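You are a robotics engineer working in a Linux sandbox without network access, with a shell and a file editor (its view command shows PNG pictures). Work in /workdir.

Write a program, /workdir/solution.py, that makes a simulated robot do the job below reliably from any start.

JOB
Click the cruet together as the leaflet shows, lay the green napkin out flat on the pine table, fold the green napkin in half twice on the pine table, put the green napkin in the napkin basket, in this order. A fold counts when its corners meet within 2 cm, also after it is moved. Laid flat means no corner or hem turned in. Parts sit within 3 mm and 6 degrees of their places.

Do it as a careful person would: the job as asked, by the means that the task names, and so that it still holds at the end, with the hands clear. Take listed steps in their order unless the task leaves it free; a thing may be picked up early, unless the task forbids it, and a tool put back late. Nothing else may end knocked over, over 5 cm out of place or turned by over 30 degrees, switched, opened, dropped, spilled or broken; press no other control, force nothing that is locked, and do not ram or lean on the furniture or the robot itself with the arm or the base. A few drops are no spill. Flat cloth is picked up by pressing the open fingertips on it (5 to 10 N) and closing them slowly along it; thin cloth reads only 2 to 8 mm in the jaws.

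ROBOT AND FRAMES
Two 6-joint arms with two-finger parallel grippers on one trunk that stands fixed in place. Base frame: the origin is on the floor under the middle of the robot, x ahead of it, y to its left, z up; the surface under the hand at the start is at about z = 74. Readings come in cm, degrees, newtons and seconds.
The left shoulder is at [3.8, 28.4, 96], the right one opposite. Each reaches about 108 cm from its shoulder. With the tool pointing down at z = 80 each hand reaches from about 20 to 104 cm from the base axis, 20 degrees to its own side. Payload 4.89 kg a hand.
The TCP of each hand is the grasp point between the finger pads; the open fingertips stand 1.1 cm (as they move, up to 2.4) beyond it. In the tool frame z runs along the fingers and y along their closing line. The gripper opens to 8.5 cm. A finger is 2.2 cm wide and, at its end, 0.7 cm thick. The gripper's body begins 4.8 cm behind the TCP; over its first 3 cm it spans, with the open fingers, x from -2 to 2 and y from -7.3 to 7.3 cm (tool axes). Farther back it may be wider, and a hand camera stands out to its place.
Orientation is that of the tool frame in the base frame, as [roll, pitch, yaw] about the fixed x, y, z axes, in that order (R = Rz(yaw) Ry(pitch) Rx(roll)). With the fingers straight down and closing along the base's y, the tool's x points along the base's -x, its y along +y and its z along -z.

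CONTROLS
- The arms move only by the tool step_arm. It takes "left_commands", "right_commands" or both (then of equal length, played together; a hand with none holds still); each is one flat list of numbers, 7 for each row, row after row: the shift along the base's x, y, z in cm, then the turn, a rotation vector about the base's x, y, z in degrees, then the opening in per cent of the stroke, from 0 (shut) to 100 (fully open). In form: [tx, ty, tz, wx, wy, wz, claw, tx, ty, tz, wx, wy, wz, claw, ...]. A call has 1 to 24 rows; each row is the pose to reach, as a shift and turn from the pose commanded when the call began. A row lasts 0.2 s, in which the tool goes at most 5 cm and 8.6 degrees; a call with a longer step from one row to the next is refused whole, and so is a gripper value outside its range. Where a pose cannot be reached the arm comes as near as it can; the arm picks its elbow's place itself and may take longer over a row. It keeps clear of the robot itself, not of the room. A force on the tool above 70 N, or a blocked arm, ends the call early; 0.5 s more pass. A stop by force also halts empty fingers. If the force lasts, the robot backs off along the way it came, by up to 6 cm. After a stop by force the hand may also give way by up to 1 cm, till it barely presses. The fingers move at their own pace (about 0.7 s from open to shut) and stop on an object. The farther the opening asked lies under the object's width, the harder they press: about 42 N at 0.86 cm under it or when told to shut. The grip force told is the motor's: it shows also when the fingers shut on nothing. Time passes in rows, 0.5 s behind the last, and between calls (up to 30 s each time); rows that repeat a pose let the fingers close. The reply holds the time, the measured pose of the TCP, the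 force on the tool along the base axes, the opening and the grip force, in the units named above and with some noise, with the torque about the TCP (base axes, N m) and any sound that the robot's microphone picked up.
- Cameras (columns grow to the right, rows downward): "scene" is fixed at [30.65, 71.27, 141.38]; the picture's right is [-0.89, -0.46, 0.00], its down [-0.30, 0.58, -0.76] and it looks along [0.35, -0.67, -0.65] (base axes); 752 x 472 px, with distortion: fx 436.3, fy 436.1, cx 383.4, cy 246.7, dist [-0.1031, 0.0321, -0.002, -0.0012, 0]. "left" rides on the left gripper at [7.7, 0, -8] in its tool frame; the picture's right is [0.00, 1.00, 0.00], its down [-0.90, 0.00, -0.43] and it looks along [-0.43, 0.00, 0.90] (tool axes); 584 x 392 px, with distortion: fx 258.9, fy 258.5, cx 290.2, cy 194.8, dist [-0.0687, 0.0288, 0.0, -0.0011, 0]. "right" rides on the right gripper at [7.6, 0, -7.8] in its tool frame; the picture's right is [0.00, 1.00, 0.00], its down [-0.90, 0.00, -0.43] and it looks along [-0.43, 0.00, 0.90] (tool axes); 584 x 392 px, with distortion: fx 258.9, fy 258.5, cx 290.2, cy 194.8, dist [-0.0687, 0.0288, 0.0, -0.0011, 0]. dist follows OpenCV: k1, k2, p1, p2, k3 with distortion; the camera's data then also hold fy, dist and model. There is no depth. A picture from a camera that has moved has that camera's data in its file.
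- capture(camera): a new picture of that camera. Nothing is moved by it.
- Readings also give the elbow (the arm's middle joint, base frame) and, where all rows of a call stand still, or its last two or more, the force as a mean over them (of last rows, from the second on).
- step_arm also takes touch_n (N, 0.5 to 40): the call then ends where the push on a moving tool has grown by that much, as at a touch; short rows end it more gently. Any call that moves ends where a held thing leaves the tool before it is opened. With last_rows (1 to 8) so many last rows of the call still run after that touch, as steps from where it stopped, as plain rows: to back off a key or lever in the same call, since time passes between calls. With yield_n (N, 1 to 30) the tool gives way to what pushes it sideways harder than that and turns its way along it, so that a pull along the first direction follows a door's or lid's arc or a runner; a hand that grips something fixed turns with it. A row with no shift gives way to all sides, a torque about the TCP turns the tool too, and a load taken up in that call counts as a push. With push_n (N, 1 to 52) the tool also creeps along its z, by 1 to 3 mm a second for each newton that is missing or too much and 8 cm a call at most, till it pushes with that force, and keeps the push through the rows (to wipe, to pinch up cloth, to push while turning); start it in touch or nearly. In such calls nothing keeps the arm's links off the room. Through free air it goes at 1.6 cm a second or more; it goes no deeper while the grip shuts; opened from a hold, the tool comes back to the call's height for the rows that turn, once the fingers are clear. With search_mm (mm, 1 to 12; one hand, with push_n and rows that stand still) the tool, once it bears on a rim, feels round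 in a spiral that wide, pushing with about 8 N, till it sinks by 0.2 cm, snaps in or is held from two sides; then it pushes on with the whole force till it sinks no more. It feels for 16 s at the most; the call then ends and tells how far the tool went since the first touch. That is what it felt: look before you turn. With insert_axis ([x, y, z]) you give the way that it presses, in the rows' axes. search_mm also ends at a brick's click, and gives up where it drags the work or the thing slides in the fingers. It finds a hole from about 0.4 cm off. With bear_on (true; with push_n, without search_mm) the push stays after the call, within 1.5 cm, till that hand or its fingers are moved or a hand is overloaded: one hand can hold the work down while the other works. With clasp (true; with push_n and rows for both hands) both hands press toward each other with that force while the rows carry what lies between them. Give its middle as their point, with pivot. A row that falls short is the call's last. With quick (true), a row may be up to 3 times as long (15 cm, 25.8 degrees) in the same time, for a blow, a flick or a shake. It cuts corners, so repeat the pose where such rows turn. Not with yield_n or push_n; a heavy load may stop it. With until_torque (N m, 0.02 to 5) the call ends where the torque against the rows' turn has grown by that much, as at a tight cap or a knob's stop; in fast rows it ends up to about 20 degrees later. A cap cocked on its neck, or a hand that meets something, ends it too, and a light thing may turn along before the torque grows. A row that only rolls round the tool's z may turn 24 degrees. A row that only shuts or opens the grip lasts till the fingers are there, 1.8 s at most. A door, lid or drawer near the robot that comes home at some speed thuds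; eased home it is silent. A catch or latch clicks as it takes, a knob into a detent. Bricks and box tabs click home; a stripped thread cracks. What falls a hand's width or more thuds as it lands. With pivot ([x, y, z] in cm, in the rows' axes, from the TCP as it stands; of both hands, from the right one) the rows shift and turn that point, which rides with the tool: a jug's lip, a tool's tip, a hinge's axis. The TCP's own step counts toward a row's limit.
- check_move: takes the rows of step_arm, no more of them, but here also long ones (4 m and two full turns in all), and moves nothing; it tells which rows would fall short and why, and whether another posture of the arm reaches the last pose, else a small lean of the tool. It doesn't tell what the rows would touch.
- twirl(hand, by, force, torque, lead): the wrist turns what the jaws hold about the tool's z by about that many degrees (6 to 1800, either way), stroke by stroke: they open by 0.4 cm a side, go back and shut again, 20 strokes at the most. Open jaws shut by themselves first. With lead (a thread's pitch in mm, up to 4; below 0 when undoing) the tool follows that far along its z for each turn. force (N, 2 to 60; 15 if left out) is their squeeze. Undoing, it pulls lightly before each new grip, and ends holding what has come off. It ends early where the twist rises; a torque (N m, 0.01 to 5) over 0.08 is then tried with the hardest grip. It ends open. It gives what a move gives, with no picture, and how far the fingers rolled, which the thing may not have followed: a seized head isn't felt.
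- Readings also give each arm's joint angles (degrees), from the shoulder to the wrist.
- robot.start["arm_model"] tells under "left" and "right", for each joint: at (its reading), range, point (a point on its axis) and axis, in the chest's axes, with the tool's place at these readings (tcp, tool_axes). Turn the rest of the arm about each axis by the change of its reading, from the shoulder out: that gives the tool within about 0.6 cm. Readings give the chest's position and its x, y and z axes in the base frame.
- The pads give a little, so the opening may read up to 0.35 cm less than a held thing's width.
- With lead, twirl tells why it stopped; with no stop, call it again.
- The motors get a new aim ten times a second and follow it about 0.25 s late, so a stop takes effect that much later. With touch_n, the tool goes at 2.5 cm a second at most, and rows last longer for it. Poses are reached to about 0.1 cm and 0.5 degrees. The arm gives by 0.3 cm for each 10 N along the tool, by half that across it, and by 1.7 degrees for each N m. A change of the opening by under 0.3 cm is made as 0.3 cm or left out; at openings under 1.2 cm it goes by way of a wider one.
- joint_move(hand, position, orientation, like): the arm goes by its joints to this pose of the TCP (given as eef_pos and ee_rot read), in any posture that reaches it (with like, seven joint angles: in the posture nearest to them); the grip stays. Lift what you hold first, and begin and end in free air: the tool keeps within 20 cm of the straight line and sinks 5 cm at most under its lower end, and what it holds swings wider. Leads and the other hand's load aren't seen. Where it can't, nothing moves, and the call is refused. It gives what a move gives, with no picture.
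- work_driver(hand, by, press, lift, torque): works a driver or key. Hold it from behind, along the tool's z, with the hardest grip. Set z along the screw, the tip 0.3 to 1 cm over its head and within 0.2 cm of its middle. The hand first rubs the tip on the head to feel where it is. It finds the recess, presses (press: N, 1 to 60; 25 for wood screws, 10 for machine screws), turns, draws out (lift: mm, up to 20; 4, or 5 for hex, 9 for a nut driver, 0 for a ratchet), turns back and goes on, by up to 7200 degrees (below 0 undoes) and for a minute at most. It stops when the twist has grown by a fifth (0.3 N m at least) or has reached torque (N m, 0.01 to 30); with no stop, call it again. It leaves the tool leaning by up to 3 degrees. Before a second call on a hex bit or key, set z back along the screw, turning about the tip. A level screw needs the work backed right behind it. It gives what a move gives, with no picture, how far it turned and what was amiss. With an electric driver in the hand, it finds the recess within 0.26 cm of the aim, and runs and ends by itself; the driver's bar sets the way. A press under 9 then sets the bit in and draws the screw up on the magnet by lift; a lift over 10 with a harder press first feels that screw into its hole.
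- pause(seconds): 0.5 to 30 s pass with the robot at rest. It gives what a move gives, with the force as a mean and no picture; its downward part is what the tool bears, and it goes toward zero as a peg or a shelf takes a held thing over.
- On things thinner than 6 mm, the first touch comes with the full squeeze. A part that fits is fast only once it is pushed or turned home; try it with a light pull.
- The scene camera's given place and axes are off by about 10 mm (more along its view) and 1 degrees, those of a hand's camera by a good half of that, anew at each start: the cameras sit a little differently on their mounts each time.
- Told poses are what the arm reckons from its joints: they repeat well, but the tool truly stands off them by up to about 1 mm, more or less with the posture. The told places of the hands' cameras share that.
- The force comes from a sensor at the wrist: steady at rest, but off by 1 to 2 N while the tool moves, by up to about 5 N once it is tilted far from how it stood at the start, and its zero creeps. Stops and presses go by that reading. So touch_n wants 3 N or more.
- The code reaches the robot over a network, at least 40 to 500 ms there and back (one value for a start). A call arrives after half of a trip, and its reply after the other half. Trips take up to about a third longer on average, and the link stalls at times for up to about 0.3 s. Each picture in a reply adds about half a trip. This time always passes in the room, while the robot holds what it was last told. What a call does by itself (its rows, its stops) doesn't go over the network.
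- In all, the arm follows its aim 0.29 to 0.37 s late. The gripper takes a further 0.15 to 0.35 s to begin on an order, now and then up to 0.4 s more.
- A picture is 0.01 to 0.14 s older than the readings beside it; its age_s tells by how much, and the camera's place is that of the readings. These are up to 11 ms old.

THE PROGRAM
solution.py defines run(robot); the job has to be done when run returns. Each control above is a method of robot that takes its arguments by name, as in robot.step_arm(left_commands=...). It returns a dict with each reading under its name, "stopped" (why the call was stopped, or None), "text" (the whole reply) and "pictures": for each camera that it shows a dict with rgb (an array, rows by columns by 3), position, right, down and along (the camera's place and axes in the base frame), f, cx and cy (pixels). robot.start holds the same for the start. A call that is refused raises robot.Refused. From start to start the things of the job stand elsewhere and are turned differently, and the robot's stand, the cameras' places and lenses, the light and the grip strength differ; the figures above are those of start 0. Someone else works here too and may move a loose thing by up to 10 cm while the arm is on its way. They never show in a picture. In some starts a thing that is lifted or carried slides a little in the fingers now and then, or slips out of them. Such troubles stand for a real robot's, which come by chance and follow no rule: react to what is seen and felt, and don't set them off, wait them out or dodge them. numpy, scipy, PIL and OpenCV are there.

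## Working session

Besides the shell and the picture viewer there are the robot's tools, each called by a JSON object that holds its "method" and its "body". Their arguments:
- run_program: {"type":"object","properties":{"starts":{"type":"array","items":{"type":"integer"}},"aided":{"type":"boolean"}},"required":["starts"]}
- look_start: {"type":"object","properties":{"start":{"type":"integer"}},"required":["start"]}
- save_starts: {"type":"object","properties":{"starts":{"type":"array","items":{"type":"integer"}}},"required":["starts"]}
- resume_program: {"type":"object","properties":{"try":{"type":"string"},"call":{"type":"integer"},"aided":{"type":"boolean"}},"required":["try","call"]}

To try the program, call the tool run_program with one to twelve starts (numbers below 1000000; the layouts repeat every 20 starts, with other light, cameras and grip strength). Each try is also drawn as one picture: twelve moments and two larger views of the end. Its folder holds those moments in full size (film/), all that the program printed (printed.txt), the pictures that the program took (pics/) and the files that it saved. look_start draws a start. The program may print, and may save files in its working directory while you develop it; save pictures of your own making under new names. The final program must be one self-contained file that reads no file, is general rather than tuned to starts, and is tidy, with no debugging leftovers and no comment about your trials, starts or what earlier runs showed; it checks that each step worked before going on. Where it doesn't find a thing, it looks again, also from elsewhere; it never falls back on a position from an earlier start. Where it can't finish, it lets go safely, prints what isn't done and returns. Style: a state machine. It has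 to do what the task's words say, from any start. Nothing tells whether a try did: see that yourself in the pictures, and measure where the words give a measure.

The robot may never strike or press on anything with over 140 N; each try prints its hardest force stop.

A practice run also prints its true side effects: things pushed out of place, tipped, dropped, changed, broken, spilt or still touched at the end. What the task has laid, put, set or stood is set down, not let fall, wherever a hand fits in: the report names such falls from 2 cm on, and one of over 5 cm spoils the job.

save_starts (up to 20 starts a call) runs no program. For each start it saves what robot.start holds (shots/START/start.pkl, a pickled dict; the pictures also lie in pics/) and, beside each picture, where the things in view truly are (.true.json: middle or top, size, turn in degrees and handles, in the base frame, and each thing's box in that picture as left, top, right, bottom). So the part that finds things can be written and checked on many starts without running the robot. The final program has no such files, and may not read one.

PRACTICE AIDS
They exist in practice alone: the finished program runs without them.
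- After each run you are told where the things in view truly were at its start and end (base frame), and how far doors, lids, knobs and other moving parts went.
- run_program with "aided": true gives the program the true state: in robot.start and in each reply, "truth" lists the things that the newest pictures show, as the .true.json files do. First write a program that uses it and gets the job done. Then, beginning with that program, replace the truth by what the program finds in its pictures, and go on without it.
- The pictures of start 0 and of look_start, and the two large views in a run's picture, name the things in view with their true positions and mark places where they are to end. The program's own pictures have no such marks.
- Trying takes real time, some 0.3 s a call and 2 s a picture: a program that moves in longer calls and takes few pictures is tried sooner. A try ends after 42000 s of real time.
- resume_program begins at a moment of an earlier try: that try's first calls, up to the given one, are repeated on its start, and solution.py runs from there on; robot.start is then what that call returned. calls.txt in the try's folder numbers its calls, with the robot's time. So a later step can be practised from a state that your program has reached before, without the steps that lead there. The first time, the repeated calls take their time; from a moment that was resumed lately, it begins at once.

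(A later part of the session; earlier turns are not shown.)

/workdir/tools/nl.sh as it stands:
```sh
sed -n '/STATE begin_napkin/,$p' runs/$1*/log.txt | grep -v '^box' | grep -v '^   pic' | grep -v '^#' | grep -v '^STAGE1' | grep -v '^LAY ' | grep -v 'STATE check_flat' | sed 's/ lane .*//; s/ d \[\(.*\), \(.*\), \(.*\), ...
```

```bash
cd /workdir && grep -n -B4 -A4 STAGE1 runs/044_start95/log.txt | cut -c1-260 | sed -n 1,130p
```

```text
284-#204 t=322.3 l [40.55, 7.95, 81.38] F[-1.0, -0.4, -0.2] w4.64 g0.0 r [56.82, 7.02, 81.36] F[0.3, -0.4, 1.1] w4.6 g0.1   
285-#205 t=324.9 l [40.56, 7.94, 77.2] F[-0.9, -1.4, 0.4] w4.64 g0.0 r [56.85, 7.04, 77.19] F[0.2, 0.1, 2.0] w4.6 g0.0 touch_n  
286-#206 t=326.3 l [40.53, 7.84, 76.5] F[-0.5, -0.2, 0.1] w4.64 g0.0 r [56.84, 7.05, 76.8] F[0.0, 0.1, 1.9] w4.6 g0.0 push_n  
287-#207 t=328.5 l [41.46, 7.84, 76.72] F[-3.4, 1.1, 12.3] w0.55 g4.1 r [56.17, 6.96, 76.64] F[0.9, -0.4, 5.7] w0.44 g2.6 push_n  
288:STAGE1 {'left': (0.55, 4.1), 'right': (0.44, 2.6)}
289-#208 t=329.9 l [41.42, 7.94, 76.76] F[-0.5, -0.1, 1.9] w0.21 g38.7 r [56.1, 6.97, 76.63] F[0.4, -1.2, 7.0] w0.21 g39.4   
290-#209 t=331.3 l [41.42, 7.88, 77.18] F[-0.6, -0.5, -1.0] w0.21 g38.4 r [55.99, 6.92, 77.22] F[-0.2, 0.0, 0.8] w0.21 g38.8   
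291-PINCH {'left': 0.21, 'right': 0.21} [38.4, 38.8] 
292-#210 t=336.2 l [54.59, 0.66, 108.99] F[-0.1, -0.4, -0.5] w0.21 g38.7 r [54.62, -13.62, 109.39] F[0.5, 0.2, 0.8] w0.21 g38.8   
--
318-#227 t=369.6 l [54.73, -4.69, 81.36] F[-1.0, -0.6, -0.5] w4.64 g0.0 r [76.36, -4.04, 81.35] F[-0.2, -0.3, 1.6] w4.64 g0.2   
319-#228 t=372.2 l [54.71, -4.69, 77.13] F[-0.4, -0.9, 0.6] w4.6 g0.1 r [76.35, -4.04, 77.17] F[-0.7, -0.6, 1.7] w4.64 g0.1 touch_n  
320-#229 t=373.6 l [54.8, -4.92, 76.51] F[-0.2, 0.7, 2.0] w4.64 g0.0 r [76.41, -3.99, 76.79] F[-0.4, -0.2, 1.8] w4.64 g0.1 push_n  
321-#230 t=375.8 l [56.75, -4.61, 76.77] F[-3.4, -0.8, 5.1] w0.36 g0.6 r [74.44, -3.84, 76.62] F[1.9, 0.0, 6.0] w0.44 g0.5 push_n  
322:STAGE1 {'left': (0.36, 0.6), 'right': (0.44, 0.5)}
323-#231 t=377.2 l [56.79, -4.62, 76.76] F[-2.1, -0.6, 4.7] w0.21 g38.6 r [74.41, -3.75, 76.59] F[0.5, -0.9, 6.2] w0.0 g31.4   
324-#232 t=378.6 l [56.67, -4.64, 77.33] F[-1.1, 0.1, -0.6] w0.21 g38.8 r [74.36, -3.72, 77.26] F[-0.1, -0.6, 1.1] w0.0 g31.5   
325-PINCH {'left': 0.21, 'right': 0.0} [38.8, 31.5] 
326-#233 t=381.1 r [75.76, -4.05, 79.11] F[-0.1, -0.6, 0.4] w5.72 g0.0   
327-#234 t=382.9 r [75.8, -4.02, 76.91] F[0.1, 0.0, 1.2] w5.72 g0.0 touch_n  
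328-#235 t=384.3 r [75.81, -3.9, 76.5] F[-0.1, -0.6, 1.6] w5.72 g0.1 push_n  
329-#236 t=386.9 r [73.33, -3.81, 76.63] F[1.7, -0.7, 6.8] w0.36 g0.1 push_n  
330:STAGE1 {'right': (0.36, 0.1)}
331-#237 t=388.4 r [73.23, -3.78, 76.61] F[-1.0, -0.9, 7.3] w0.15 g38.8   
332-#238 t=389.8 r [73.18, -3.86, 77.22] F[-0.3, -0.3, 0.8] w0.15 g39.2   
333-PINCH {'right': 0.15} [39.2] 
334-#239 t=395.0 l [54.69, 1.85, 109.4] F[-0.1, -0.2, -0.6] w0.21 g39.3 r [54.62, -14.66, 109.33] F[0.4, -0.7, 1.1] w0.15 g39.3   
--
363-SIGHT right -14.6 14.35 28.95 -0.12 [23.6, -14.92]
364-#258 t=434.8 l [59.69, 5.03, 76.84] F[-0.3, -0.4, 0.6] w5.24 g0.1 r [60.21, -21.11, 76.89] F[0.4, -1.0, 1.5] w5.21 g0.0 touch_n  
365-#259 t=436.2 l [59.77, 5.01, 76.26] F[-1.0, 0.6, 4.6] w5.24 g0.6 r [60.22, -21.12, 76.58] F[-0.2, -0.2, 1.5] w5.21 g0.0 push_n  
366-#260 t=440.4 l [59.78, 5.01, 76.64] F[-0.6, -0.8, 8.4] w0.51 g1.8 r [60.26, -21.12, 76.51] F[0.1, -0.6, 5.5] w0.51 g0.8 push_n  
367:STAGE1 {'left': (0.51, 1.8), 'right': (0.51, 0.8)}
368-#261 t=441.8 l [59.85, 4.99, 76.58] F[-1.2, 0.7, 8.1] w0.21 g38.8 r [60.31, -21.11, 76.5] F[0.6, -0.1, 5.4] w0.21 g38.8   
369-#262 t=443.2 l [59.78, 5.01, 77.17] F[0.7, -0.7, -0.9] w0.21 g38.4 r [60.27, -21.12, 77.2] F[0.2, -0.5, 0.4] w0.21 g38.8   
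370-PINCH {'left': 0.21, 'right': 0.21} [38.4, 38.8] 
371-   pic 263 scene
--
395-#277 t=472.3 r [38.93, -5.81, 81.13] F[0.2, -0.8, 1.4] w4.64 g0.1   
396-#278 t=475.0 r [38.93, -5.78, 76.96] F[0.2, -0.7, 1.5] w4.64 g0.0 touch_n  
397-#279 t=476.4 r [38.95, -5.79, 76.67] F[0.5, -0.7, 1.2] w4.64 g0.1 push_n  
398-#280 t=480.2 r [38.99, -5.87, 76.54] F[0.6, -0.8, 5.7] w0.4 g0.4 push_n  
399:STAGE1 {'right': (0.4, 0.4)}
400-#281 t=481.8 r [39.01, -5.86, 76.53] F[0.0, -1.1, 6.4] w0.21 g39.0   
401-#282 t=483.2 r [38.96, -5.83, 77.3] F[0.7, -0.3, 0.4] w0.15 g38.9   
402-PINCH {'right': 0.15} [38.9] 
403-TRAIL ['right']
--
420-#292 t=503.8 l [69.99, -7.62, 81.34] F[-0.4, -0.2, -0.5] w4.6 g0.1 r [52.85, -13.79, 81.31] F[-0.3, -0.2, 1.0] w4.6 g0.0   
421-#293 t=506.4 l [70.05, -7.65, 77.08] F[-0.7, -0.5, -0.5] w4.6 g0.1 r [52.82, -13.8, 77.15] F[0.1, -0.3, 0.9] w4.6 g0.0 touch_n  
422-#294 t=507.8 l [70.15, -7.82, 76.6] F[-1.6, 0.6, 7.3] w4.6 g1.0 r [52.76, -13.71, 76.84] F[0.0, -0.4, 1.0] w4.6 g0.1 push_n  
423-#295 t=510.1 l [68.6, -8.75, 76.81] F[1.5, 0.9, 8.9] w0.47 g4.4 r [54.68, -13.25, 76.65] F[-2.3, -1.2, 8.9] w0.44 g0.6 push_n  
424:STAGE1 {'left': (0.47, 4.4), 'right': (0.44, 0.6)}
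425-#296 t=515.9 l [68.6, -8.75, 76.81] F[1.5, 0.8, 8.9] w0.47 g5.1 r [54.69, -13.26, 76.62] F[-1.3, -0.7, 6.3] w0.0 g31.8   
426-#297 t=517.9 l [68.47, -8.77, 77.35] F[-0.7, -0.2, -0.4] w0.29 g38.8 r [54.66, -13.27, 77.33] F[0.1, -0.9, 0.3] w0.0 g31.9   
427-PINCH {'left': 0.29, 'right': 0.0} [38.8, 31.9] 
428-#298 t=520.5 r [53.31, -13.64, 79.09] F[0.5, -0.2, 0.4] w5.72 g0.1   
429-#299 t=522.4 r [53.28, -13.67, 76.97] F[-0.1, -0.7, 1.4] w5.72 g0.2 touch_n  
430-#300 t=523.8 r [53.21, -13.58, 76.64] F[0.0, -0.3, 1.1] w5.72 g0.1 push_n  
431-#301 t=527.1 r [55.63, -13.05, 76.61] F[-1.6, -0.6, 6.7] w0.55 g1.7 push_n  
432:STAGE1 {'right': (0.55, 1.7)}
433-#302 t=528.5 r [55.7, -13.01, 76.61] F[-0.1, -0.7, 5.9] w0.21 g38.8   
434-#303 t=529.9 r [55.65, -13.01, 77.3] F[0.1, -0.3, 0.0] w0.21 g38.9   
435-PINCH {'right': 0.21} [38.9] 
436-#304 t=534.7 l [54.64, 0.63, 109.39] F[0.3, -0.7, -0.6] w0.25 g38.5 r [54.65, -12.97, 109.31] F[0.4, 0.0, 0.3] w0.21 g38.9   
--
462-#321 t=568.6 l [71.22, -15.25, 81.32] F[-0.6, -0.9, -0.6] w4.64 g0.1 r [48.95, -15.49, 81.32] F[-0.7, -0.6, 1.1] w4.6 g0.0   
463-#322 t=571.2 l [71.23, -15.27, 77.13] F[-0.4, -0.6, -0.5] w4.64 g0.1 r [49.01, -15.47, 77.18] F[-0.1, -0.2, 1.4] w4.6 g0.0 touch_n  
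464-#323 t=572.6 l [71.28, -15.44, 76.54] F[-2.0, 0.1, 5.5] w4.64 g0.4 r [48.91, -15.39, 76.91] F[0.1, -0.7, 1.1] w4.6 g0.1 push_n  
465-#324 t=575.5 l [69.42, -15.44, 76.8] F[1.4, -0.6, 7.7] w0.55 g3.4 r [51.0, -15.48, 76.62] F[-1.3, -0.1, 6.7] w0.61 g0.3 push_n  
466:STAGE1 {'left': (0.55, 3.4), 'right': (0.61, 0.3)}
467-#325 t=576.9 l [69.39, -15.45, 76.78] F[0.6, -1.2, 6.8] w0.21 g38.8 r [50.99, -15.5, 76.63] F[-0.3, 0.1, 2.6] w0.0 g29.8   
468-#326 t=578.4 l [69.24, -15.44, 77.27] F[-1.4, -1.2, -0.8] w0.21 g38.6 r [50.96, -15.51, 77.25] F[-0.1, -0.3, 0.8] w0.0 g29.8   
469-PINCH {'left': 0.21, 'right': 0.0} [38.6, 29.8] 
470-#327 t=581.0 r [49.55, -15.33, 78.9] F[-0.3, -0.4, 0.4] w5.76 g0.1   
471-#328 t=582.8 r [49.5, -15.38, 76.74] F[-0.3, -0.1, 1.6] w5.76 g0.0 touch_n  
472-#329 t=584.2 r [49.54, -15.34, 76.43] F[-0.5, -0.2, 1.4] w5.76 g0.1 push_n  
473-#330 t=586.9 r [52.09, -15.55, 76.59] F[-2.3, -0.3, 7.3] w0.51 g3.5 push_n  
474:STAGE1 {'right': (0.51, 3.5)}
475-#331 t=592.7 r [52.1, -15.55, 76.59] F[-2.0, -0.3, 7.1] w0.51 g3.3   
476-#332 t=594.8 r [52.1, -15.56, 77.31] F[-0.5, -0.3, 0.8] w0.21 g38.7   
477-PINCH {'right': 0.21} [38.7] 
478-#333 t=600.0 l [54.58, 2.36, 109.33] F[0.5, -0.3, -0.9] w0.21 g39.2 r [54.63, -14.68, 109.29] F[-0.3, -0.9, 0.8] w0.21 g39.1   
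--
507-SIGHT right -14.75 14.45 29.2 -0.15 [22.9, -12.58]
508-#352 t=638.3 l [58.09, 7.08, 76.87] F[-0.4, -0.6, -0.2] w5.21 g0.0 r [59.58, -19.09, 76.85] F[0.0, -0.6, 1.7] w5.24 g0.0 touch_n  
509-#353 t=639.7 l [58.1, 7.06, 76.24] F[-1.0, -0.9, 4.0] w5.24 g0.0 r [59.56, -19.1, 76.51] F[-0.1, -0.8, 2.0] w5.24 g0.1 push_n  
510-#354 t=652.8 l [58.13, 7.06, 76.6] F[-1.8, -0.3, 6.5] w0.4 g1.6 r [59.61, -19.07, 76.51] F[-0.5, -0.8, 8.2] w0.47 g0.4 push_n  
511:STAGE1 {'left': (0.4, 1.6), 'right': (0.47, 0.4)}
512-#355 t=654.2 l [58.09, 7.06, 76.59] F[-1.8, -0.4, 8.8] w0.21 g38.9 r [59.56, -19.09, 76.5] F[0.0, 0.0, 8.0] w0.21 g38.4   
513-#356 t=655.6 l [57.93, 7.07, 77.16] F[-0.7, -0.5, -0.6] w0.21 g38.7 r [59.5, -19.13, 77.21] F[0.0, -0.7, 0.8] w0.21 g39.0   
514-PINCH {'left': 0.21, 'right': 0.21} [38.7, 39.0] 
515-   pic 357 scene
--
539-#371 t=684.8 r [39.16, -5.84, 81.11] F[0.6, -0.5, 1.1] w4.64 g0.0   
540-#372 t=687.5 r [39.15, -5.81, 76.88] F[0.3, -0.5, 1.1] w4.64 g0.1 touch_n  
541-#373 t=689.0 r [39.17, -5.82, 76.68] F[0.3, -0.4, 1.2] w4.64 g0.0 push_n  
542-#374 t=693.2 r [39.26, -5.84, 76.57] F[-0.3, -1.7, 5.9] w0.55 g1.2 push_n  
543:STAGE1 {'right': (0.55, 1.2)}
544-#375 t=694.6 r [39.25, -5.75, 76.54] F[0.7, -0.9, 5.0] w0.0 g26.8   
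545-#376 t=696.0 r [39.15, -5.72, 77.28] F[0.4, -0.1, 0.8] w0.0 g26.3   
546-PINCH {'right': 0.0} [26.3] 
547-#377 t=698.6 r [39.26, -5.9, 78.97] F[0.2, -0.6, 0.5] w5.72 g0.1   
548-#378 t=700.5 r [39.26, -5.9, 76.74] F[0.3, -0.5, 0.9] w5.72 g0.2 touch_n  
549-#379 t=701.9 r [39.26, -5.89, 76.46] F[0.6, -0.3, 1.5] w5.72 g0.1 push_n  
550-#380 t=706.5 r [39.25, -5.85, 76.54] F[0.9, -1.0, 6.2] w0.51 g3.8 push_n  
551:STAGE1 {'right': (0.51, 3.8)}
552-#381 t=712.3 r [39.25, -5.85, 76.54] F[1.0, -0.9, 6.0] w0.51 g3.9   
553-#382 t=714.4 r [39.27, -5.89, 77.22] F[0.7, -0.4, 0.4] w0.25 g38.7   
554-PINCH {'right': 0.25} [38.7] 
555-TRAIL ['right']
--
572-#392 t=735.4 l [72.41, -7.16, 81.35] F[-1.5, -0.6, -0.4] w4.6 g0.1 r [58.58, -13.39, 81.26] F[-0.1, -0.2, 0.7] w4.6 g0.0   
573-#393 t=738.0 l [72.42, -7.17, 77.09] F[-0.8, 0.2, -0.5] w4.6 g0.1 r [58.61, -13.35, 77.15] F[-0.1, -0.8, 1.3] w4.6 g0.0 touch_n  
574-#394 t=739.4 l [72.53, -7.32, 76.53] F[-1.8, 0.6, 4.9] w4.64 g1.2 r [58.53, -13.27, 76.84] F[0.0, -0.4, 1.4] w4.6 g0.0 push_n  
575-#395 t=744.3 l [72.24, -7.58, 76.82] F[-2.2, 0.3, 7.1] w0.51 g0.0 r [58.84, -13.07, 76.59] F[0.2, -0.6, 8.4] w0.4 g2.8 push_n  
576:STAGE1 {'left': (0.51, 0.0), 'right': (0.4, 2.8)}
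577-#396 t=745.9 l [72.28, -7.58, 76.81] F[-1.4, 0.8, 7.4] w0.25 g38.8 r [58.84, -13.06, 76.62] F[-0.7, -0.4, 9.1] w0.0 g31.5   
578-#397 t=747.5 l [72.19, -7.5, 77.33] F[-1.2, -1.0, -1.0] w0.25 g38.9 r [58.84, -13.06, 77.33] F[-0.1, -1.0, 0.4] w0.0 g31.4  stopped in row 3 (right hand): the held thing left the tool; the commanded  
579-PINCH {'left': 0.25, 'right': 0.0} [38.9, 31.4] 
580-#398 t=750.1 r [58.6, -13.29, 79.14] F[0.0, -0.6, 0.4] w5.68 g0.0   
581-#399 t=751.9 r [58.65, -13.26, 76.89] F[-0.3, 0.3, 0.7] w5.68 g0.0 touch_n  
582-#400 t=753.3 r [58.66, -13.28, 76.5] F[-0.1, -0.5, 1.1] w5.68 g0.1 push_n  
583-#401 t=758.3 r [59.0, -13.12, 76.63] F[-0.5, -0.3, 5.9] w0.61 g2.8 push_n  
584:STAGE1 {'right': (0.61, 2.8)}
585-#402 t=759.7 r [59.02, -13.12, 76.61] F[-0.1, -0.5, 6.4] w0.29 g38.6   
586-#403 t=761.1 r [59.01, -13.12, 77.32] F[-0.3, -0.5, 0.4] w0.29 g39.2   
587-PINCH {'right': 0.29} [39.2] 
588-#404 t=765.7 l [54.6, 1.08, 109.34] F[-0.7, -1.2, -1.2] w0.25 g38.8 r [54.68, -13.37, 109.36] F[-0.2, -0.5, 0.4] w0.29 g39.1   
--
```

```bash
cd /workdir && sh tools/nl.sh 044_start86 | cut -c1-250 | sed -n 1,140p
```

```text
STATE begin_napkin 369.1 216
NAP seen [[25.7 11.8 1.0] [21.8 0.8 0.1] [20.3 1.0 3.2] [0.5 14.5 0.1]] top 5.2 open 0.38 d 3.4..25.4
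FLAT? 0.35 [23.88 13.54] sides [10.26 20.82 10.6 23.33]
STATE lay_out 372.9 219
CHECK every row is in reach
GRIPS 28.0 0.83 0.0 [[2.0 10.9 10] [12.5 1.2 72]]
PINCH {'left': 0.19 'right': 0.19} [26.7 30.7] 
STRETCH 12.98 4.5
NAP held [[30.2 10.8 0.1] [27.3 -5.5 0.1] [8.9 -9.1 0.1] [3.6 5.0 0.0]] top 4.1 open 0.63 d 15.1..29.1
NAP seen [[29.0 11.1 0.1] [27.2 -5.4 0.0] [7.4 -19.0 0.3] [5.6 0.5 0.3]] top 3.5 open 0.68 d 16.6..37.0
FLAT? 0.64 [25.92 21.08] sides [22.05 23.5 21.09 26.59]
STATE lay_out 427.5 242
CHECK every row is in reach
GRIPS 40.04 1.0 1.0 [[27.6 7.4 4] [27.9 -7.2 3]]
TOO CLOSE -0.01 [array([69.2   0.84 77.48]) array([ 69.5  -11.92  77.42])]
PINCH {'left': 0.72 'right': 0.65} [23.7 20.7] 
STRETCH 11.54 9.85
NAP held [[36.3 6.9 1.2] [30.8 -9.1 0.1] [7.5 -12.2 0.9] [7.9 8.9 0.1]] top 2.5 open 0.68 d 17.0..34.6
NAP seen [[38.2 8.5 0.1] [29.7 -13.5 0.1] [7.2 -12.3 0.7] [8.7 8.9 0.1]] top 2.9 open 0.76 d 21.3..37.3
FLAT? 0.72 [28.39 22.72] sides [20.97 28.26 21.15 28.67]
STATE lay_out 474.1 264
CHECK every row is in reach
GRIPS 44.74 0.93 1.0 [[12.2 7.8 92] [34.2 7.6 84]]
PINCH {'left': 0.19 'right': 0.19} [31.2 30.6] 
STRETCH 17.66 2.75
NAP held [[35.8 -10.2 0.1] [8.7 -14.1 0.1] [9.0 14.7 0.2] [36.6 10.3 0.1]] top 3.5 open 0.83 d 20.5..37.1
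NAP seen [[36.6 -14.4 0.1] [8.6 -14.1 0.1] [7.9 14.5 0.8] [36.8 14.8 0.1]] top 1.2 open 0.97 d 28.0..40.7
FLAT? 0.92 [28.47 28.94] sides [28.45 27.3 28.78 28.22]
STATE lay_out 524.6 287
CHECK every row is in reach
GRIPS 48.12 1.0 1.0 [[35.1 11.1 -2] [35.2 -11.1 0]]
PINCH {'left': 0.19 'right': 0.19} [30.9 30.8] 
STRETCH 18.57 2.05
NAP held [[36.2 -10.6 0.1] [7.7 -13.7 0.1] [7.5 15.1 0.2] [36.6 11.0 0.1]] top 2.7 open 0.89 d 21.6..38.5
NAP seen [[36.5 -14.6 0.1] [7.7 -13.7 0.1] [7.5 14.8 0.7] [36.6 15.0 0.1]] top 1.2 open 0.98 d 28.5..41.3
FLAT? 0.95 [29.14 29.08] sides [28.25 28.26 29.09 28.49]
LYING [0.88 0.85 0.92 0.92] 74.1 blunt [0.87 0.25 0.18 0.44] astray [0.4 0.36 0.14 0.2]
STATE fold_once 573.9 310
SIGHT left -14.8 14.55 29.35 -0.12 [21.91 13.08]
SIGHT right -14.75 14.8 29.55 0.03 [21.59 -12.92]
PINCH {'left': 0.0 'right': 0.19} [23.1 31.0] 
SIGHT left -12.3 16.65 28.95 2.18 [19.73 13.09]
PINCH {'left': 0.0} [24.2] 
SIGHT left -11.95 13.9 25.85 0.98 [18.76 13.1]
NAP seen [[34.7 -13.4 0.1] [13.9 -16.6 0.1] [2.6 9.9 0.5] [31.2 15.7 0.1]] top 2.2 open 0.88 d 21.0..39.7
NAP seen [[34.7 -13.4 0.1] [13.9 -16.6 0.1] [2.6 9.9 0.5] [31.2 15.7 0.1]] top 2.2 open 0.88 d 21.0..39.7
FLAT? 0.84 [26.41 28.57] sides [28.14 20.99 28.54 28.63]
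STATE lay_out 635.5 336
CHECK every row is in reach
GRIPS 45.98 1.0 1.0 [[6.1 9.8 111] [27.4 13.7 98]]
PINCH {'left': 0.19 'right': 0.19} [29.7 17.3] 
STRETCH 18.54 2.0
NAP held [[8.0 -15.7 0.1] [8.2 13.6 0.1] [37.2 10.8 0.1] [36.0 -11.1 0.1]] top 2.9 open 0.9 d 21.9..39.4
NAP seen [[8.2 -14.8 0.1] [8.0 13.8 0.1] [36.7 15.6 0.1] [36.9 -14.0 0.1]] top 1.2 open 1.0 d 28.7..41.7
FLAT? 0.94 [28.89 29.11] sides [28.29 28.03 28.96 28.21]
LYING [0.98 0.94 0.85 0.94] 74.3 blunt [0.3 0.35 0.33 0.85] astray [0.3 0.36 0.53 0.66]
STATE fold_once 691.2 359
SIGHT left -15.15 14.35 29.5 -0.4 [22.05 13.1]
SIGHT right -14.4 14.7 29.1 0.15 [22.47 -12.94]
PINCH {'left': 0.0 'right': 0.19} [23.6 30.2] 
SIGHT left -12.3 16.3 28.6 2.0 [20.06 13.03]
PINCH {'left': 0.19} [30.9] 
NAP gathered [[10.8 -17.0 0.1] [6.1 12.0 0.1] [30.6 16.5 0.1] [35.3 -12.7 0.1]] top 2.5 open 0.88 d 24.9..38.9
NAP laid [[29.0 -2.7 0.1] [1.4 -3.2 0.1] [-2.7 -1.3 -1.0] [26.8 -3.3 0.1]] top 2.3 open 0.52 d 2.3..31.7
NAP released [[29.0 -2.7 0.1] [1.4 -3.2 0.1] [-2.6 -1.3 -1.1] [26.8 -3.3 0.1]] top 1.8 open 0.54 d 2.3..31.7
NAP seen [[29.0 -2.8 0.1] [1.4 -3.3 0.1] [-2.6 -1.4 -1.1] [26.8 -3.4 0.1]] top 1.8 open 0.54 d 2.3..31.7
STATE check_overhang 753.0 387
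OVERHANG [1.66 0.36]
FOLDED? [29.68 14.75] blunt [2.55 0.46 0.44 0.44] astray [1.05 1.05 0.5 1.21] level 0.4
STATE shake_out 753.0 387
PINCH {'right': 0.19} [30.5] 
TRAIL ['right']
NAP seen [[20.0 0.6 0.2] [33.8 -1.5 1.3] [14.7 -2.1 0.7] [21.6 2.2 0.2]] top 4.1 open 0.29 d 2.3..19.1
FLAT? 0.26 [23.14 11.01] sides [11.69 24.16 2.6 22.14]
STATE lay_out 787.5 402
CHECK every row is in reach
GRIPS 23.16 0.3 0.3 [[21.7 6.8 72] [36.5 0.9 46]]
PINCH {'left': 0.19 'right': 0.31} [31.4 30.7] 
STRETCH 15.2 1.65
NAP held [[16.8 -5.0 1.2] [33.9 -7.9 4.3] [24.3 8.5 0.3] [21.1 16.5 0.1]] top 4.3 open 0.49 d 8.6..27.9
NAP seen [[15.1 -13.4 0.1] [30.9 -15.0 2.6] [28.1 10.0 0.3] [22.6 14.5 0.1]] top 3.0 open 0.64 d 7.1..30.7
FLAT? 0.61 [18.9 28.61] sides [28.39 20.51 27.01 16.75]
STATE lay_out 841.7 425
CHECK every row is in reach
GRIPS 42.21 1.0 1.0 [[22.8 10.4 -12] [17.0 -10.5 -15]]
PINCH {'left': 0.19 'right': 0.19} [30.5 30.8] 
STRETCH 18.65 1.4
NAP held [[2.4 -10.6 0.2] [30.8 -11.9 1.3] [29.5 16.5 0.1] [5.1 11.4 0.1]] top 2.6 open 0.88 d 22.2..38.3
NAP seen [[2.1 -13.5 0.1] [30.6 -11.8 1.4] [30.1 16.3 0.1] [1.9 15.4 0.2]] top 1.4 open 0.98 d 28.1..40.9
FLAT? 0.92 [28.19 28.99] sides [28.47 28.14 27.82 27.68]
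STATE lay_out 888.2 448
CHECK every row is in reach
GRIPS 45.66 1.0 1.0 [[5.3 14.0 90] [26.2 14.8 92]]
PINCH {'left': 0.19 'right': 0.19} [30.5 31.0] 
STRETCH 17.85 1.75
NAP held [[9.5 15.0 0.1] [9.3 -13.6 1.4] [36.3 -10.8 0.1] [35.6 9.3 0.1]] top 3.5 open 0.85 d 20.1..37.2
NAP seen [[7.1 15.0 0.1] [12.4 -13.0 1.5] [40.5 -8.8 0.1] [33.8 17.6 0.1]] top 1.5 open 0.97 d 26.8..41.0
FLAT? 0.92 [29.05 28.71] sides [28.0 28.15 26.57 26.62]
STATE lay_out 939.2 471
CHECK every row is in reach
GRIPS 38.35 0.49 0.99 [[36.3 -8.4 -80] [15.0 -11.7 -88]]
PINCH {'left': 0.19 'right': 0.19} [30.7 30.4] 
STRETCH 18.6 1.65
NAP held [[8.9 -16.0 0.1] [36.3 -11.2 1.1] [35.9 10.9 0.8] [7.6 12.3 1.0]] top 2.9 open 0.89 d 22.1..38.1
NAP seen [[8.3 -15.7 0.1] [37.3 -15.0 0.9] [36.4 13.9 0.2] [7.8 12.2 1.1]] top 1.1 open 0.98 d 27.9..40.8
FLAT? 0.94 [28.71 29.08] sides [27.81 28.78 28.43 28.04]
LYING [0.96 0.79 0.93 0.6] 74.2 blunt [0.47 -0.09 0.5 1.17] astray [0.31 0.16 0.42 0.36]
STATE lay_out 988.6 494
CHECK every row is in reach
GRIPS 39.6 1.0 0.95 [[34.9 10.1 -1] [35.9 -11.9 6]]
PINCH {'left': 0.19 'right': 0.19} [30.5 30.5] 
STRETCH 18.53 2.2
NAP held [[7.7 -14.6 0.1] [36.0 -11.2 0.7] [36.7 10.7 0.1] [8.3 13.8 0.9]] top 2.7 open 0.9 d 21.9..38.5
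NAP seen [[7.3 -14.3 0.1] [36.3 -15.8 0.7] [37.6 13.7 0.1] [8.9 13.6 1.1]] top 1.1 open 1.0 d 28.0..41.3
FLAT? 0.95 [29.05 29.23] sides [27.74 28.93 28.9 27.89]
LYING [0.96 0.81 0.92 0.71] 74.2 blunt [0.51 0.16 0.58 1.1] astray [0.33 0.13 0.22 0.36]
STATE lay_out 1035.9 517
CHECK every row is in reach
GRIPS 45.9 0.99 1.0 [[32.9 -14.6 -94] [10.7 -13.7 -95]]
PINCH {'left': 0.19 'right': 0.19} [30.7 30.6] 
STRETCH 18.52 2.15
NAP held [[36.8 -10.9 0.1] [34.1 10.1 0.1] [7.5 15.4 0.1] [8.2 -13.4 1.0]] top 3.0 open 0.91 d 21.2..39.4
NAP seen [[40.8 -8.6 0.1] [33.6 15.0 0.0] [6.3 15.2 0.1] [12.3 -12.8 1.1]] top 1.9 open 0.95 d 24.7..41.9
FLAT? 0.9 [29.24 27.78] sides [28.08 28.47 25.53 28.94]
STATE lay_out 1086.5 540
CHECK every row is in reach
GRIPS 43.9 0.96 1.0 [[9.9 14.2 98] [32.2 15.0 97]]
PINCH {'left': 0.19 'right': 0.19} [29.9 30.9] 
STRETCH 18.57 2.4
NAP held [[11.0 -12.2 0.1] [36.6 -11.0 0.1] [37.2 10.9 0.2] [8.4 9.2 1.0]] top 3.1 open 0.8 d 21.6..34.9
NAP seen [[12.0 -10.4 0.1] [37.2 -9.4 0.1] [36.8 17.2 0.1] [9.3 10.4 0.8]] top 1.6 open 0.85 d 21.0..37.1
FLAT? 0.8 [28.17 25.45] sides [24.14 26.65 25.15 27.45]
STATE lay_out 1141.5 563
CHECK every row is in reach
GRIPS 42.02 1.0 0.68 [[13.1 10.3 108] [33.2 15.0 106]]
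PINCH {'left': 0.17 'right': 0.19} [30.8 30.6] 
TRAIL ['right']
NAP seen [[5.1 2.6 1.0] [12.7 -3.5 0.1] [34.5 1.3 0.1] [16.4 1.7 0.0]] top 3.5 open 0.38 d 6.4..29.4
FLAT? 0.33 [26.33 10.62] sides [10.05 27.57 1.59 31.05]
STATE lay_out 1187.3 581
```

```bash
cd /workdir && ls runs/044_start86 | head; sed -n 308,322p runs/044_start86/calls.txt | cut -c1-400; grep -n -A16 "STATE fold_once" runs/044_start86/log.txt | cut -c1-220 | head -80
```

```text
cal.pkl
calls.txt
film
film.png
log.txt
pics
printed.txt
solution.py
308 574.2 s capture
309 574.6 s capture
310 579.4 s step_arm
311 581.2 s step_arm
312 581.4 s capture
313 581.9 s capture
314 586.5 s step_arm
315 588.1 s step_arm
316 593.8 s step_arm
317 599.7 s step_arm
318 601.9 s step_arm
319 605.6 s step_arm
320 605.8 s capture
321 610.4 s step_arm
322 611.9 s step_arm
443:STATE fold_once 573.9 310
444-#311 t=579.4 l [63.35, 14.48, 88.07] F[-0.1, 0.2, -0.2] w5.21 g0.0 r [63.06, -25.54, 88.09] F[-0.6, -0.4, -0.7] w5.23 g0.1   
445-#312 t=581.2 l [63.27, 7.49, 85.08] F[0.2, 0.9, -0.1] w5.21 g0.0 r [63.16, -18.5, 85.04] F[-0.2, -0.7, -0.8] w5.23 g0.0   
446-   pic 313 left
447-SIGHT left -14.8 14.55 29.35 -0.12 [21.91, 13.08]
448-   pic 314 right
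449-SIGHT right -14.75 14.8 29.55 0.03 [21.59, -12.92]
450-#315 t=586.5 l [63.42, 7.48, 76.86] F[0.0, 0.2, -0.1] w5.21 g0.0 r [63.16, -18.51, 76.91] F[-1.1, -0.5, 0.0] w5.23 g0.1 touch_n  
451-#316 t=588.1 l [63.48, 7.47, 76.26] F[0.0, 0.7, 4.8] w5.23 g0.7 r [63.15, -18.52, 76.16] F[-0.4, -0.2, 1.7] w5.23 g0.4 push_n  
452-#317 t=593.8 l [63.5, 7.48, 76.57] F[0.7, 0.0, 7.7] w0.6 g0.1 r [63.21, -18.51, 76.5] F[-0.4, 0.8, 5.9] w0.65 g3.9 push_n  
453-STAGE1 {'left': (0.6, 0.1), 'right': (0.65, 3.9)}
454-#318 t=599.7 l [63.53, 7.49, 76.52] F[1.8, 0.2, 6.9] w0.0 g23.7 r [63.21, -18.51, 76.5] F[-0.4, 1.0, 5.9] w0.65 g4.4   
455-#319 t=601.9 l [63.38, 7.52, 77.15] F[0.3, 0.0, -0.5] w0.0 g23.1 r [63.12, -18.46, 77.12] F[-0.1, -0.1, -0.1] w0.19 g31.0   
456-PINCH {'left': 0.0, 'right': 0.19} [23.1, 31.0] 
457-#320 t=605.6 l [63.44, 7.5, 84.82] F[0.3, 0.4, -0.5] w6.36 g0.1   
458-   pic 321 left
459-SIGHT left -12.3 16.65 28.95 2.18 [19.73, 13.09]
--
521:STATE fold_once 691.2 359
522-#360 t=696.2 l [62.91, 14.44, 88.06] F[-0.2, 0.4, -0.2] w5.21 g0.0 r [64.46, -25.59, 88.07] F[0.3, 0.3, -0.4] w5.23 g0.1   
523-#361 t=697.9 l [63.17, 7.47, 85.08] F[0.2, 0.7, -0.3] w5.21 g0.0 r [64.1, -18.57, 85.07] F[-0.1, -0.7, 0.1] w5.23 g0.0   
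524-   pic 362 left
525-SIGHT left -15.15 14.35 29.5 -0.4 [22.05, 13.1]
526-   pic 363 right
527-SIGHT right -14.4 14.7 29.1 0.15 [22.47, -12.94]
528-#364 t=703.2 l [63.6, 7.5, 76.9] F[0.8, 0.4, -0.1] w5.21 g0.0 r [63.99, -18.59, 76.86] F[0.2, -0.2, 0.3] w5.23 g0.1 touch_n  
529-#365 t=704.8 l [63.61, 7.49, 76.27] F[-0.2, 0.7, 4.0] w5.21 g0.3 r [64.04, -18.57, 76.15] F[0.1, -0.2, 2.1] w5.23 g0.1 push_n  
530-#366 t=711.2 l [63.59, 7.48, 76.53] F[-0.7, -0.1, 7.8] w0.53 g0.1 r [64.03, -18.55, 76.48] F[-0.5, -0.3, 6.4] w0.55 g1.9 push_n  
531-STAGE1 {'left': (0.53, 0.1), 'right': (0.55, 1.9)}
532-#367 t=713.0 l [63.63, 7.49, 76.51] F[1.7, 0.2, 7.1] w0.0 g23.5 r [64.07, -18.54, 76.46] F[-0.4, -1.3, 8.2] w0.19 g30.7   
533-#368 t=714.5 l [63.55, 7.54, 77.15] F[0.3, 0.4, -0.6] w0.0 g23.6 r [64.0, -18.58, 77.08] F[0.0, -0.7, -0.9] w0.19 g30.2   
534-PINCH {'left': 0.0, 'right': 0.19} [23.6, 30.2] 
535-#369 t=718.2 l [63.58, 7.44, 84.78] F[0.4, -0.1, -0.7] w6.36 g0.1   
536-   pic 370 left
537-SIGHT left -12.3 16.3 28.6 2.0 [20.06, 13.03]
```

```bash
cd /workdir && python3 tools/lays.py 044_start96 044_start93 044_start95 044_start83 | cut -c1-230; cat runs/04[0-4]_start*/log.txt | grep SIGHT | awk '{print $6}' | sort -n | tr '\n' ' '
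```

```text
== 044_start96
 open 0.38 d3.4,11.7 a0.34
lay_o 206 c0.2,0.9 4.0,17.6,97|20.1,17.7,102 P0.2/0.53 L13 > open 0.51 d13.5,15.0 a0.49
lay_o 229 c0.8,0.9 17.8,1.9,99|38.0,3.4,88 P0.2/0.2 L17 > open 0.79 d21.3,26.0 a0.75
lay_o 252 c0.9,1.0 15.5,8.9,83|37.6,5.8,78 P0.2/0.2 L19 > open 0.99 d28.6,29.1 a0.95 ly0.98 bl0.7@0 as0.6
fold_ 275 P0.2/0.2 
shake 295 P0.2 TRAILr  open 0.3 d3.1,9.1 a0.26
lay_o 310 c0.9,0.4 29.5,-0.6,-96|14.8,1.0,-109 P0.15/0.65 L14 > open 0.45 d11.9,17.1 a0.41
lay_o 333 c0.0,1.0 25.9,8.2,-55|19.1,-4.5,-5 P0.2/0.2 L13 < open 0.7 d15.4,26.3 a0.64
lay_o 359 c1.0,1.0 23.4,-5.4,-88|3.7,-4.6,-87 P0.2/0.2 L17 < open 0.99 d27.5,27.6 a0.94 ly0.90 bl1.4@1 as0.4
lay_o 382 c1.0,1.0 12.2,8.8,-12|8.7,-12.7,-8 P0.2/0.2 L18 < open 1.0 d26.8,27.8 a0.92
lay_o 408 c1.0,0.9 2.9,17.3,-7|1.4,-4.9,0 P0.2/0.2 L18 < open 0.97 d26.5,27.1 a0.93 ly0.76 bl1.7@1 as1.3
lay_o 431 c1.0,1.0 3.3,11.1,-3|1.6,-11.4,-7 P0.2/0.2 L19 < open 0.99 d27.0,27.2 a0.94 ly0.93 bl1.6@1 as1.1
lay_o 454 c1.0,1.0 3.3,11.1,0|3.3,-11.7,2 P0.2/0.2 L19 < open 0.97 d26.9,27.2 a0.94 ly0.91 bl1.6@1 as1.1
lay_o 477 c1.0,1.0 3.5,11.1,0|3.6,-11.7,1 P0.2/0.2 L18 < open 0.98 d26.8,27.7 a0.94 ly0.86 bl1.6@1 as1.0
lay_o 500 c1.0,1.0 3.5,11.6,-2|3.3,-11.2,0 P0.2/0.2 L19 < open 0.96 d26.8,27.2 a0.94 ly0.88 bl1.7@1 as1.4
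lay_o 523 c1.0,1.0 3.5,10.9,-1|3.6,-11.8,1 P0.2/0.2 L18 < open 0.97 d26.7,27.2 a0.93 ly0.84 bl1.7@1 as1.3
lay_o 546 c1.0,1.0 3.2,10.6,1|3.5,-12.0,0 P0.2/0.2 L18 < open 0.97 d25.9,27.8 a0.92
lay_o 572 c1.0,1.0 1.4,6.5,0|3.4,-15.8,6 P0.2/0.2 L18 < open 0.98 d26.8,27.4 a0.94 ly0.83 bl1.8@1 as1.2
lay_o 595 c1.0,1.0 2.4,10.8,4|3.6,-11.9,1 P0.2/0.2 L18 < open 0.98 d26.7,27.1 a0.94 ly0.92 bl1.6@1 as1.2
lay_o 618 c1.0,1.0 3.3,10.8,0|3.5,-11.9,1 P0.2/0.2 L18 < open 0.97 d26.8,27.0 a0.93 ly0.91 bl1.8@1 as1.6
lay_o 641 c1.0,1.0 3.3,10.8,0|3.6,-11.9,1 P0.2/0.2 L18 <
== 044_start93
 open 0.38 d3.4,11.7 a0.35
lay_o 201 c0.8,0.0 2.1,14.4,10|12.8,4.7,72 P0.2/0.2 L13 < open 0.69 d12.8,16.8 a0.64
lay_o 227 c1.0,1.0 26.2,-9.3,-86|6.2,-11.1,-89 P0.23/0.23 L17 > open 0.59 d8.4,14.4 a0.56
lay_o 250 c1.0,1.0 24.1,9.0,72|38.0,5.2,76 !#258 P0.0/0.2 P0.2 L13 > open 0.74 d14.8,18.7 a0.69
lay_o 279 c1.0,1.0 11.6,6.7,94|33.8,7.8,91 P0.17/0.2 L18 < open 0.98 d27.3,27.7 a0.94 ly0.96 bl1.3@2 as0.6
lay_o 302 c1.0,1.0 32.3,-16.3,-94|11.0,-14.4,-99 P0.2/0.2 L19 < open 0.99 d28.5,29.3 a0.94 ly0.98 bl0.6@1 as0.5
fold_ 325 P0.2/0.2 
shake 346 P0.2 TRAILr  open 0.27 d3.9,5.2 a0.25
lay_o 361 c0.3,0.3 34.4,-2.3,-63|21.3,-5.0,-90 P0.23/0.73 L14 > open 0.4 d3.8,12.1 a0.36
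lay_o 387 c0.5,0.4 34.7,10.0,14|35.7,-6.3,-57 P0.17/0.2 L22 > open 0.44 d4.3,20.0 a0.39
lay_o 410 c1.0,0.0 37.9,-2.1,-25|32.9,-18.1,-22 P0.2/0.23 L13 > open 0.47 d5.5,21.3 a0.42
lay_o 433 c1.0,0.4 35.4,15.4,2|36.9,-3.7,11 P0.2/0.2 L15 > open 0.85 d18.4,26.2 a0.81
lay_o 456 c1.0,1.0 36.6,-6.4,-81|14.4,-10.0,-84 P0.2/0.2 L19 > open 0.98 d28.6,29.0 a0.95 ly0.92 bl0.7@0 as0.3
fold_ 479 P0.2/0.2 
shake 500 P0.2 TRAILr  open 0.36 d7.7,9.6 a0.34
lay_o 515 c1.0,0.6 16.9,5.7,-7|17.7,-7.9,-4 P0.17/0.2 L13 < open 0.87 d19.8,22.0 a0.83
lay_o 538 c1.0,0.0 23.3,-11.2,-88|4.7,-11.8,-93 P0.17/0.2 L16 > open 0.93 d21.4,22.7 a0.89
lay_o 561 c1.0,1.0 11.7,-14.6,77|33.5,-19.1,80 P0.2/0.2 L19 < open 0.98 d25.5,26.1 a0.94 ly0.94 bl2.7@1 as2.6
lay_o 584 c1.0,1.0 3.1,10.7,1|3.2,-12.0,0 P0.2/0.2 L19 > open 0.99 d25.8,26.1 a0.95 ly0.84 bl2.6@1 as2.1
lay_o 607 c1.0,1.0 3.6,11.2,-1|3.3,-11.6,-1 P0.2/0.2 L19 > open 0.99 d25.8,26.0 a0.95 ly0.87 bl2.6@1 as2.4
lay_o 630 c1.0,1.0 3.4,11.2,0|3.5,-11.5,0 P0.0/0.2 P0.23 L19 < open 0.96 d24.5,25.6 a0.9
lay_o 662 c0.8,0.8 6.0,13.4,94|27.6,13.5,82 P0.2/0.2 L18 < open 0.96 d26.0,26.7 a0.92
lay_o 685 c1.0,1.0 33.5,-11.9,-91|11.6,-10.1,-98 P0.2/0.2 L19 < open 0.99 d25.4,27.2 a0.94 ly0.51 bl2.2@1 as1.8
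lay_o 708 c1.0,1.0 14.6,11.5,84|36.1,8.3,84 P0.2/0.2 L19 < open 0.96 d22.8,26.9 a0.92
lay_o 731 c1.0,1.0 36.8,-8.2,-80|15.2,-12.4,-80 P0.2/0.17 L19 < open 0.98 d24.1,26.1 a0.93 ly0.90 bl2.1@1 as4.1
lay_o 754 c1.0,1.0 13.9,11.8,88|35.8,9.1,85 P0.2/0.2 L19 <
== 044_start95
 open 0.38 d3.4,11.7 a0.34
lay_o 201 c0.2,0.9 4.0,13.9,96|20.1,13.9,106 P0.21/0.21 L15 > open 0.62 d10.3,19.6 a0.58
lay_o 224 c1.0,1.0 18.2,1.3,98|39.7,2.8,89 P0.21/0.0 P0.15 L20 < open 0.97 d28.4,28.4 a0.93 ly0.92 bl0.6@0 as0.6
fold_ 253 P0.21/0.21 
shake 274 P0.15 TRAILr  open 0.41 d5.3,5.6 a0.39
lay_o 289 c0.3,0.3 33.6,-1.8,-59|16.1,-7.2,-78 P0.29/0.0 P0.21 L15 > open 0.8 d16.3,26.3 a0.77
lay_o 318 c1.0,0.8 34.6,-9.6,-90|12.4,-8.8,-95 P0.21/0.0 P0.21 L19 < open 1.0 d28.5,28.9 a0.95 ly0.96 bl0.7@3 as0.4
fold_ 347 P0.21/0.21 
shake 368 P0.0 P0.25 TRAILr  open 0.34 d6.5,6.8 a0.31
lay_o 389 c0.3,0.4 35.9,-1.3,-46|21.8,-6.9,-72 !#397 P0.25/0.0 P0.29 L17 > open 0.43 d7.5,19.4 a0.4
lay_o 418 c0.8,0.5 35.7,-6.1,-86|22.4,-3.2,-119 P0.11/0.15 P0.25 L15 > open 0.85 d19.6,23.6 a0.8
lay_o 447 c1.0,1.0 11.1,9.5,-4|13.4,-10.9,13 P0.21/0.21 L19 < open 0.9 d23.0,24.2 a0.85
lay_o 470 c1.0,0.0 19.2,-11.4,-97|3.5,-9.8,-96 P0.21/0.21 L13 < open 0.75 d13.8,20.6 a0.71
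lay_o 493 c0.9,0.9 31.4,-14.1,-101|10.2,-9.4,-103 P0.21/0.0 P0.21 L19 < open 1.0 d28.6,28.9 a0.94 ly0.85 bl0.8@3 as0.8
fold_ 522 P0.21/0.21 
shake 543 P0.21 TRAILr  open 0.38 d5.5,6.1 a0.35
lay_o 558 c1.0,0.5 34.2,-1.7,-71|17.7,-7.1,-74 P0.15/0.0 P0.08 P0.25 L18 > open 0.94 d27.2,28.0 a0.9
lay_o 593 c1.0,0.9 32.9,-14.1,-89|11.7,-13.4,-91 P0.21/0.0 P0.21 L17 > open 0.9 d24.1,29.0 a0.86
lay_o 622 c1.0,0.9 34.7,-10.9,-85|12.4,-12.2,-90 P0.0/0.0 P0.21/0.15 L21 > open 1.0 d27.4,28.0 a0.96 ly0.91 bl1.0@2 as0.5
lay_o 651 c1.0,0.9 35.0,-13.1,-87|12.9,-14.1,-84 P0.0/0.0 P0.76/0.0 P0.21 L23 > open 0.99 d26.6,27.8 a0.94 ly0.73 bl1.3@1 as0.6
lay_o 686 c1.0,1.0 13.8,8.9,-10|10.4,-13.2,-9 P0.21/0.0 P0.21 L21 <
== 044_start83
 open 0.38 d3.4,11.7 a0.35
lay_o 199 c0.3,0.8 3.8,13.6,96|19.8,13.8,103 P0.21/0.31 L14 > open 0.58 d16.3,21.9 a0.56
lay_o 225 c0.2,1.0 17.9,2.6,96|36.2,2.6,70 P0.21/0.23 L15 < open 0.79 d18.5,19.2 a0.75
lay_o 248 c1.0,1.0 11.4,7.9,93|34.0,9.1,91 P0.21/0.21 L19 < open 0.88 d21.3,27.5 a0.83
lay_o 271 c1.0,0.9 12.9,12.0,85|34.9,10.5,85 P0.21/0.21 L18 > open 0.99 d28.6,29.1 a0.94 ly0.97 bl0.5@0 as0.4
fold_ 294 P0.21/0.21 P0.21/0.21 
shake 365 P0.21 TRAILr  open 0.39 d3.5,9.4 a0.36
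lay_o 380 c1.0,0.5 31.1,-0.3,-127|16.3,-3.6,-74 P0.16/0.23 L19 > open 0.78 d14.8,20.3 a0.76
lay_o 403 c1.0,1.0 10.5,1.8,16|17.1,-18.1,12 P0.21/0.21 L19 < open 0.89 d25.0,25.2 a0.86
lay_o 426 c1.0,0.9 27.5,-12.8,-83|5.6,-13.3,-89 P0.21/0.21 L19 < open 0.95 d26.2,28.4 a0.91
lay_o 449 c1.0,0.8 33.5,-11.1,-73|12.1,-14.8,-85 P0.23/0.21 L18 < open 0.94 d22.3,27.6 a0.9
lay_o 472 c1.0,0.8 34.1,11.7,10|35.3,-10.2,0 P0.21/0.21 L19 < open 0.99 d25.3,26.3 a0.94 ly0.83 bl2.2@2 as1.5
lay_o 495 c0.7,0.9 32.7,-12.6,-97|11.0,-10.5,-99 P0.21/0.0 P0.21 L20 > open 0.99 d28.6,29.0 a0.96 ly0.61 bl0.6@2 as0.4
lay_o 524 c0.9,1.0 15.7,9.5,84|37.7,7.4,85 P0.21/0.21 L19 < open 0.93 d22.9,27.9 a0.9
lay_o 547 c1.0,1.0 11.7,13.0,88|34.1,11.9,87 P0.21/0.21 L19 < open 0.95 d25.8,28.4 a0.91
lay_o 570 c0.9,0.9 33.5,-12.9,-90|11.3,-13.7,-91 P0.21/0.21 L19 < open 0.89 d21.2,27.2 a0.84
lay_o 593 c0.9,0.9 36.6,-8.1,-84|15.5,-11.7,-80 P0.21/0.08 P0.16 L19 > open 1.0 d29.1,29.2 a0.96 ly0.94 bl0.5@2 as0.5
fold_ 622 P0.21/0.21 P0.21/0.21 P0.31/0.31 
-0.45 -0.4 -0.32 -0.32 -0.32 -0.3 -0.3 -0.3 -0.27 -0.27 -0.27 -0.25 -0.25 -0.25 -0.25 -0.25 -0.25 -0.25 -0.22 -0.22 -0.22 -0.2 -0.17 -0.17 -0.15 -0.15 -0.15 -0.12 -0.12 -0.12 -0.1 -0.1 -0.1 -0.1 -0.1 -0.1 -0.1 -0.05 -0.05 -0.05 -0.05 -0.02 0.0 0.0 0.03 0.03 0.08 0.08 0.13 0.15 0.18 0.35 0.58 0.68 0.98 2.0 2.18 
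```

```bash
cd /workdir && grep -n -B7 -A5 "passed its limit" runs/044_start84/log.txt | cut -c1-300; grep -l "passed its limit" runs/0[34]*/log.txt
```

```text
460-STATE lay_out 568.9 318
461-CHECK every row is in reach
462-GRIPS 43.39 1.0 1.0 [[2.6, 10.8, 4], [3.6, -11.7, 1]]
463-#320 t=572.8 l [33.84, 7.96, 88.16] F[0.1, 0.2, 0.1] w4.65 g0.1 r [35.53, -28.51, 88.2] F[0.3, 0.5, 0.2] w4.59 g0.1   
464-#321 t=574.7 l [34.19, 0.95, 81.1] F[0.0, 0.0, 0.0] w4.65 g0.2 r [35.19, -21.54, 81.2] F[-0.2, 0.4, 0.2] w4.59 g0.1   
465-#322 t=577.4 l [34.19, 0.98, 76.96] F[-0.3, -0.2, -0.1] w4.65 g0.1 r [35.28, -21.53, 76.97] F[0.1, 0.8, 0.0] w4.59 g0.1 touch_n  
466-#323 t=578.8 l [34.17, 0.98, 76.29] F[-0.2, -0.2, 1.1] w4.65 g0.3 r [35.25, -21.54, 76.36] F[-0.2, 1.1, -0.1] w4.59 g0.1 push_n  
467:#324 t=582.3 l [34.33, -1.07, 76.54] F[-0.7, -0.4, 3.4] w0.33 g0.4 r [35.24, -19.44, 76.59] F[-0.2, 0.8, 0.8] w0.43 g0.2 push_n stopped in row 7 (right hand): the force on the tool passed its limit at 74 
468-STAGE1 {'left': (0.33, 0.4), 'right': (0.43, 0.2)}
469-#325 t=584.2 l [34.31, -1.07, 76.56] F[-0.3, -0.5, -0.2] w0.2 g38.8 r [35.24, -19.44, 76.56] F[-0.4, 0.5, 0.7] w0.2 g38.7   
470-#326 t=585.7 l [34.31, -1.07, 77.34] F[-0.4, -0.1, -0.9] w0.2 g38.4 r [35.22, -19.43, 77.26] F[-0.8, 0.5, -0.8] w0.2 g38.3   
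471-PINCH {'left': 0.2, 'right': 0.2} [38.4, 38.3] 
472-#327 t=588.8 l [49.58, -0.59, 109.35] F[-0.4, -0.3, -0.7] w0.2 g38.9 r [49.67, -18.99, 109.32] F[-0.8, 0.7, -0.7] w0.2 g38.8   
--
831-STATE lay_out 1084.2 561
832-CHECK every row is in reach
833-GRIPS 41.48 0.93 0.82 [[22.1, -10.3, -97], [3.7, -7.2, -103]]
834-#563 t=1089.3 l [60.66, -21.69, 88.11] F[-0.3, -0.3, -0.2] w4.65 g0.1 r [28.29, -16.31, 88.16] F[-0.8, -0.1, -0.5] w4.59 g0.0   
835-#564 t=1091.1 l [53.84, -19.96, 81.33] F[-0.3, -1.0, 1.0] w4.65 g0.0 r [35.15, -17.9, 81.36] F[-1.1, 0.8, 0.6] w4.59 g0.0   
836-#565 t=1093.8 l [53.9, -20.05, 77.1] F[-0.6, -0.9, 0.4] w4.65 g0.1 r [35.15, -17.9, 77.16] F[-1.1, 0.8, 0.2] w4.59 g0.0 touch_n  
837-#566 t=1095.2 l [53.84, -20.21, 76.38] F[-0.6, -0.5, 2.3] w4.65 g0.1 r [35.12, -17.77, 76.57] F[-1.1, 0.3, 0.0] w4.59 g0.0 push_n  
838:#567 t=1097.3 l [52.29, -20.12, 76.69] F[-1.5, -1.0, 3.1] w0.23 g4.7 r [36.62, -18.12, 76.69] F[-0.8, 1.0, 0.6] w0.43 g0.4 push_n stopped in row 7 (right hand): the force on the tool passed its limit at 86 
839-STAGE1 {'left': (0.23, 4.7), 'right': (0.43, 0.4)}
840-#568 t=1099.8 l [52.45, -20.15, 76.7] F[-1.5, -0.5, 5.6] w0.2 g38.7 r [36.62, -18.16, 76.7] F[-1.2, 0.7, 1.3] w0.2 g38.7   
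841-#569 t=1102.2 l [52.54, -20.19, 77.5] F[-0.5, -0.9, -0.4] w0.2 g39.1 r [36.68, -18.08, 77.38] F[-1.0, 0.7, -0.2] w0.2 g38.9   
842-PINCH {'left': 0.2, 'right': 0.2} [39.1, 38.9] 
843-#570 t=1107.5 l [49.66, -2.1, 109.4] F[0.1, -0.4, 0.0] w0.2 g38.5 r [49.58, -18.11, 109.2] F[-1.1, 0.6, -0.3] w0.2 g38.7   
runs/044_start84/log.txt
```

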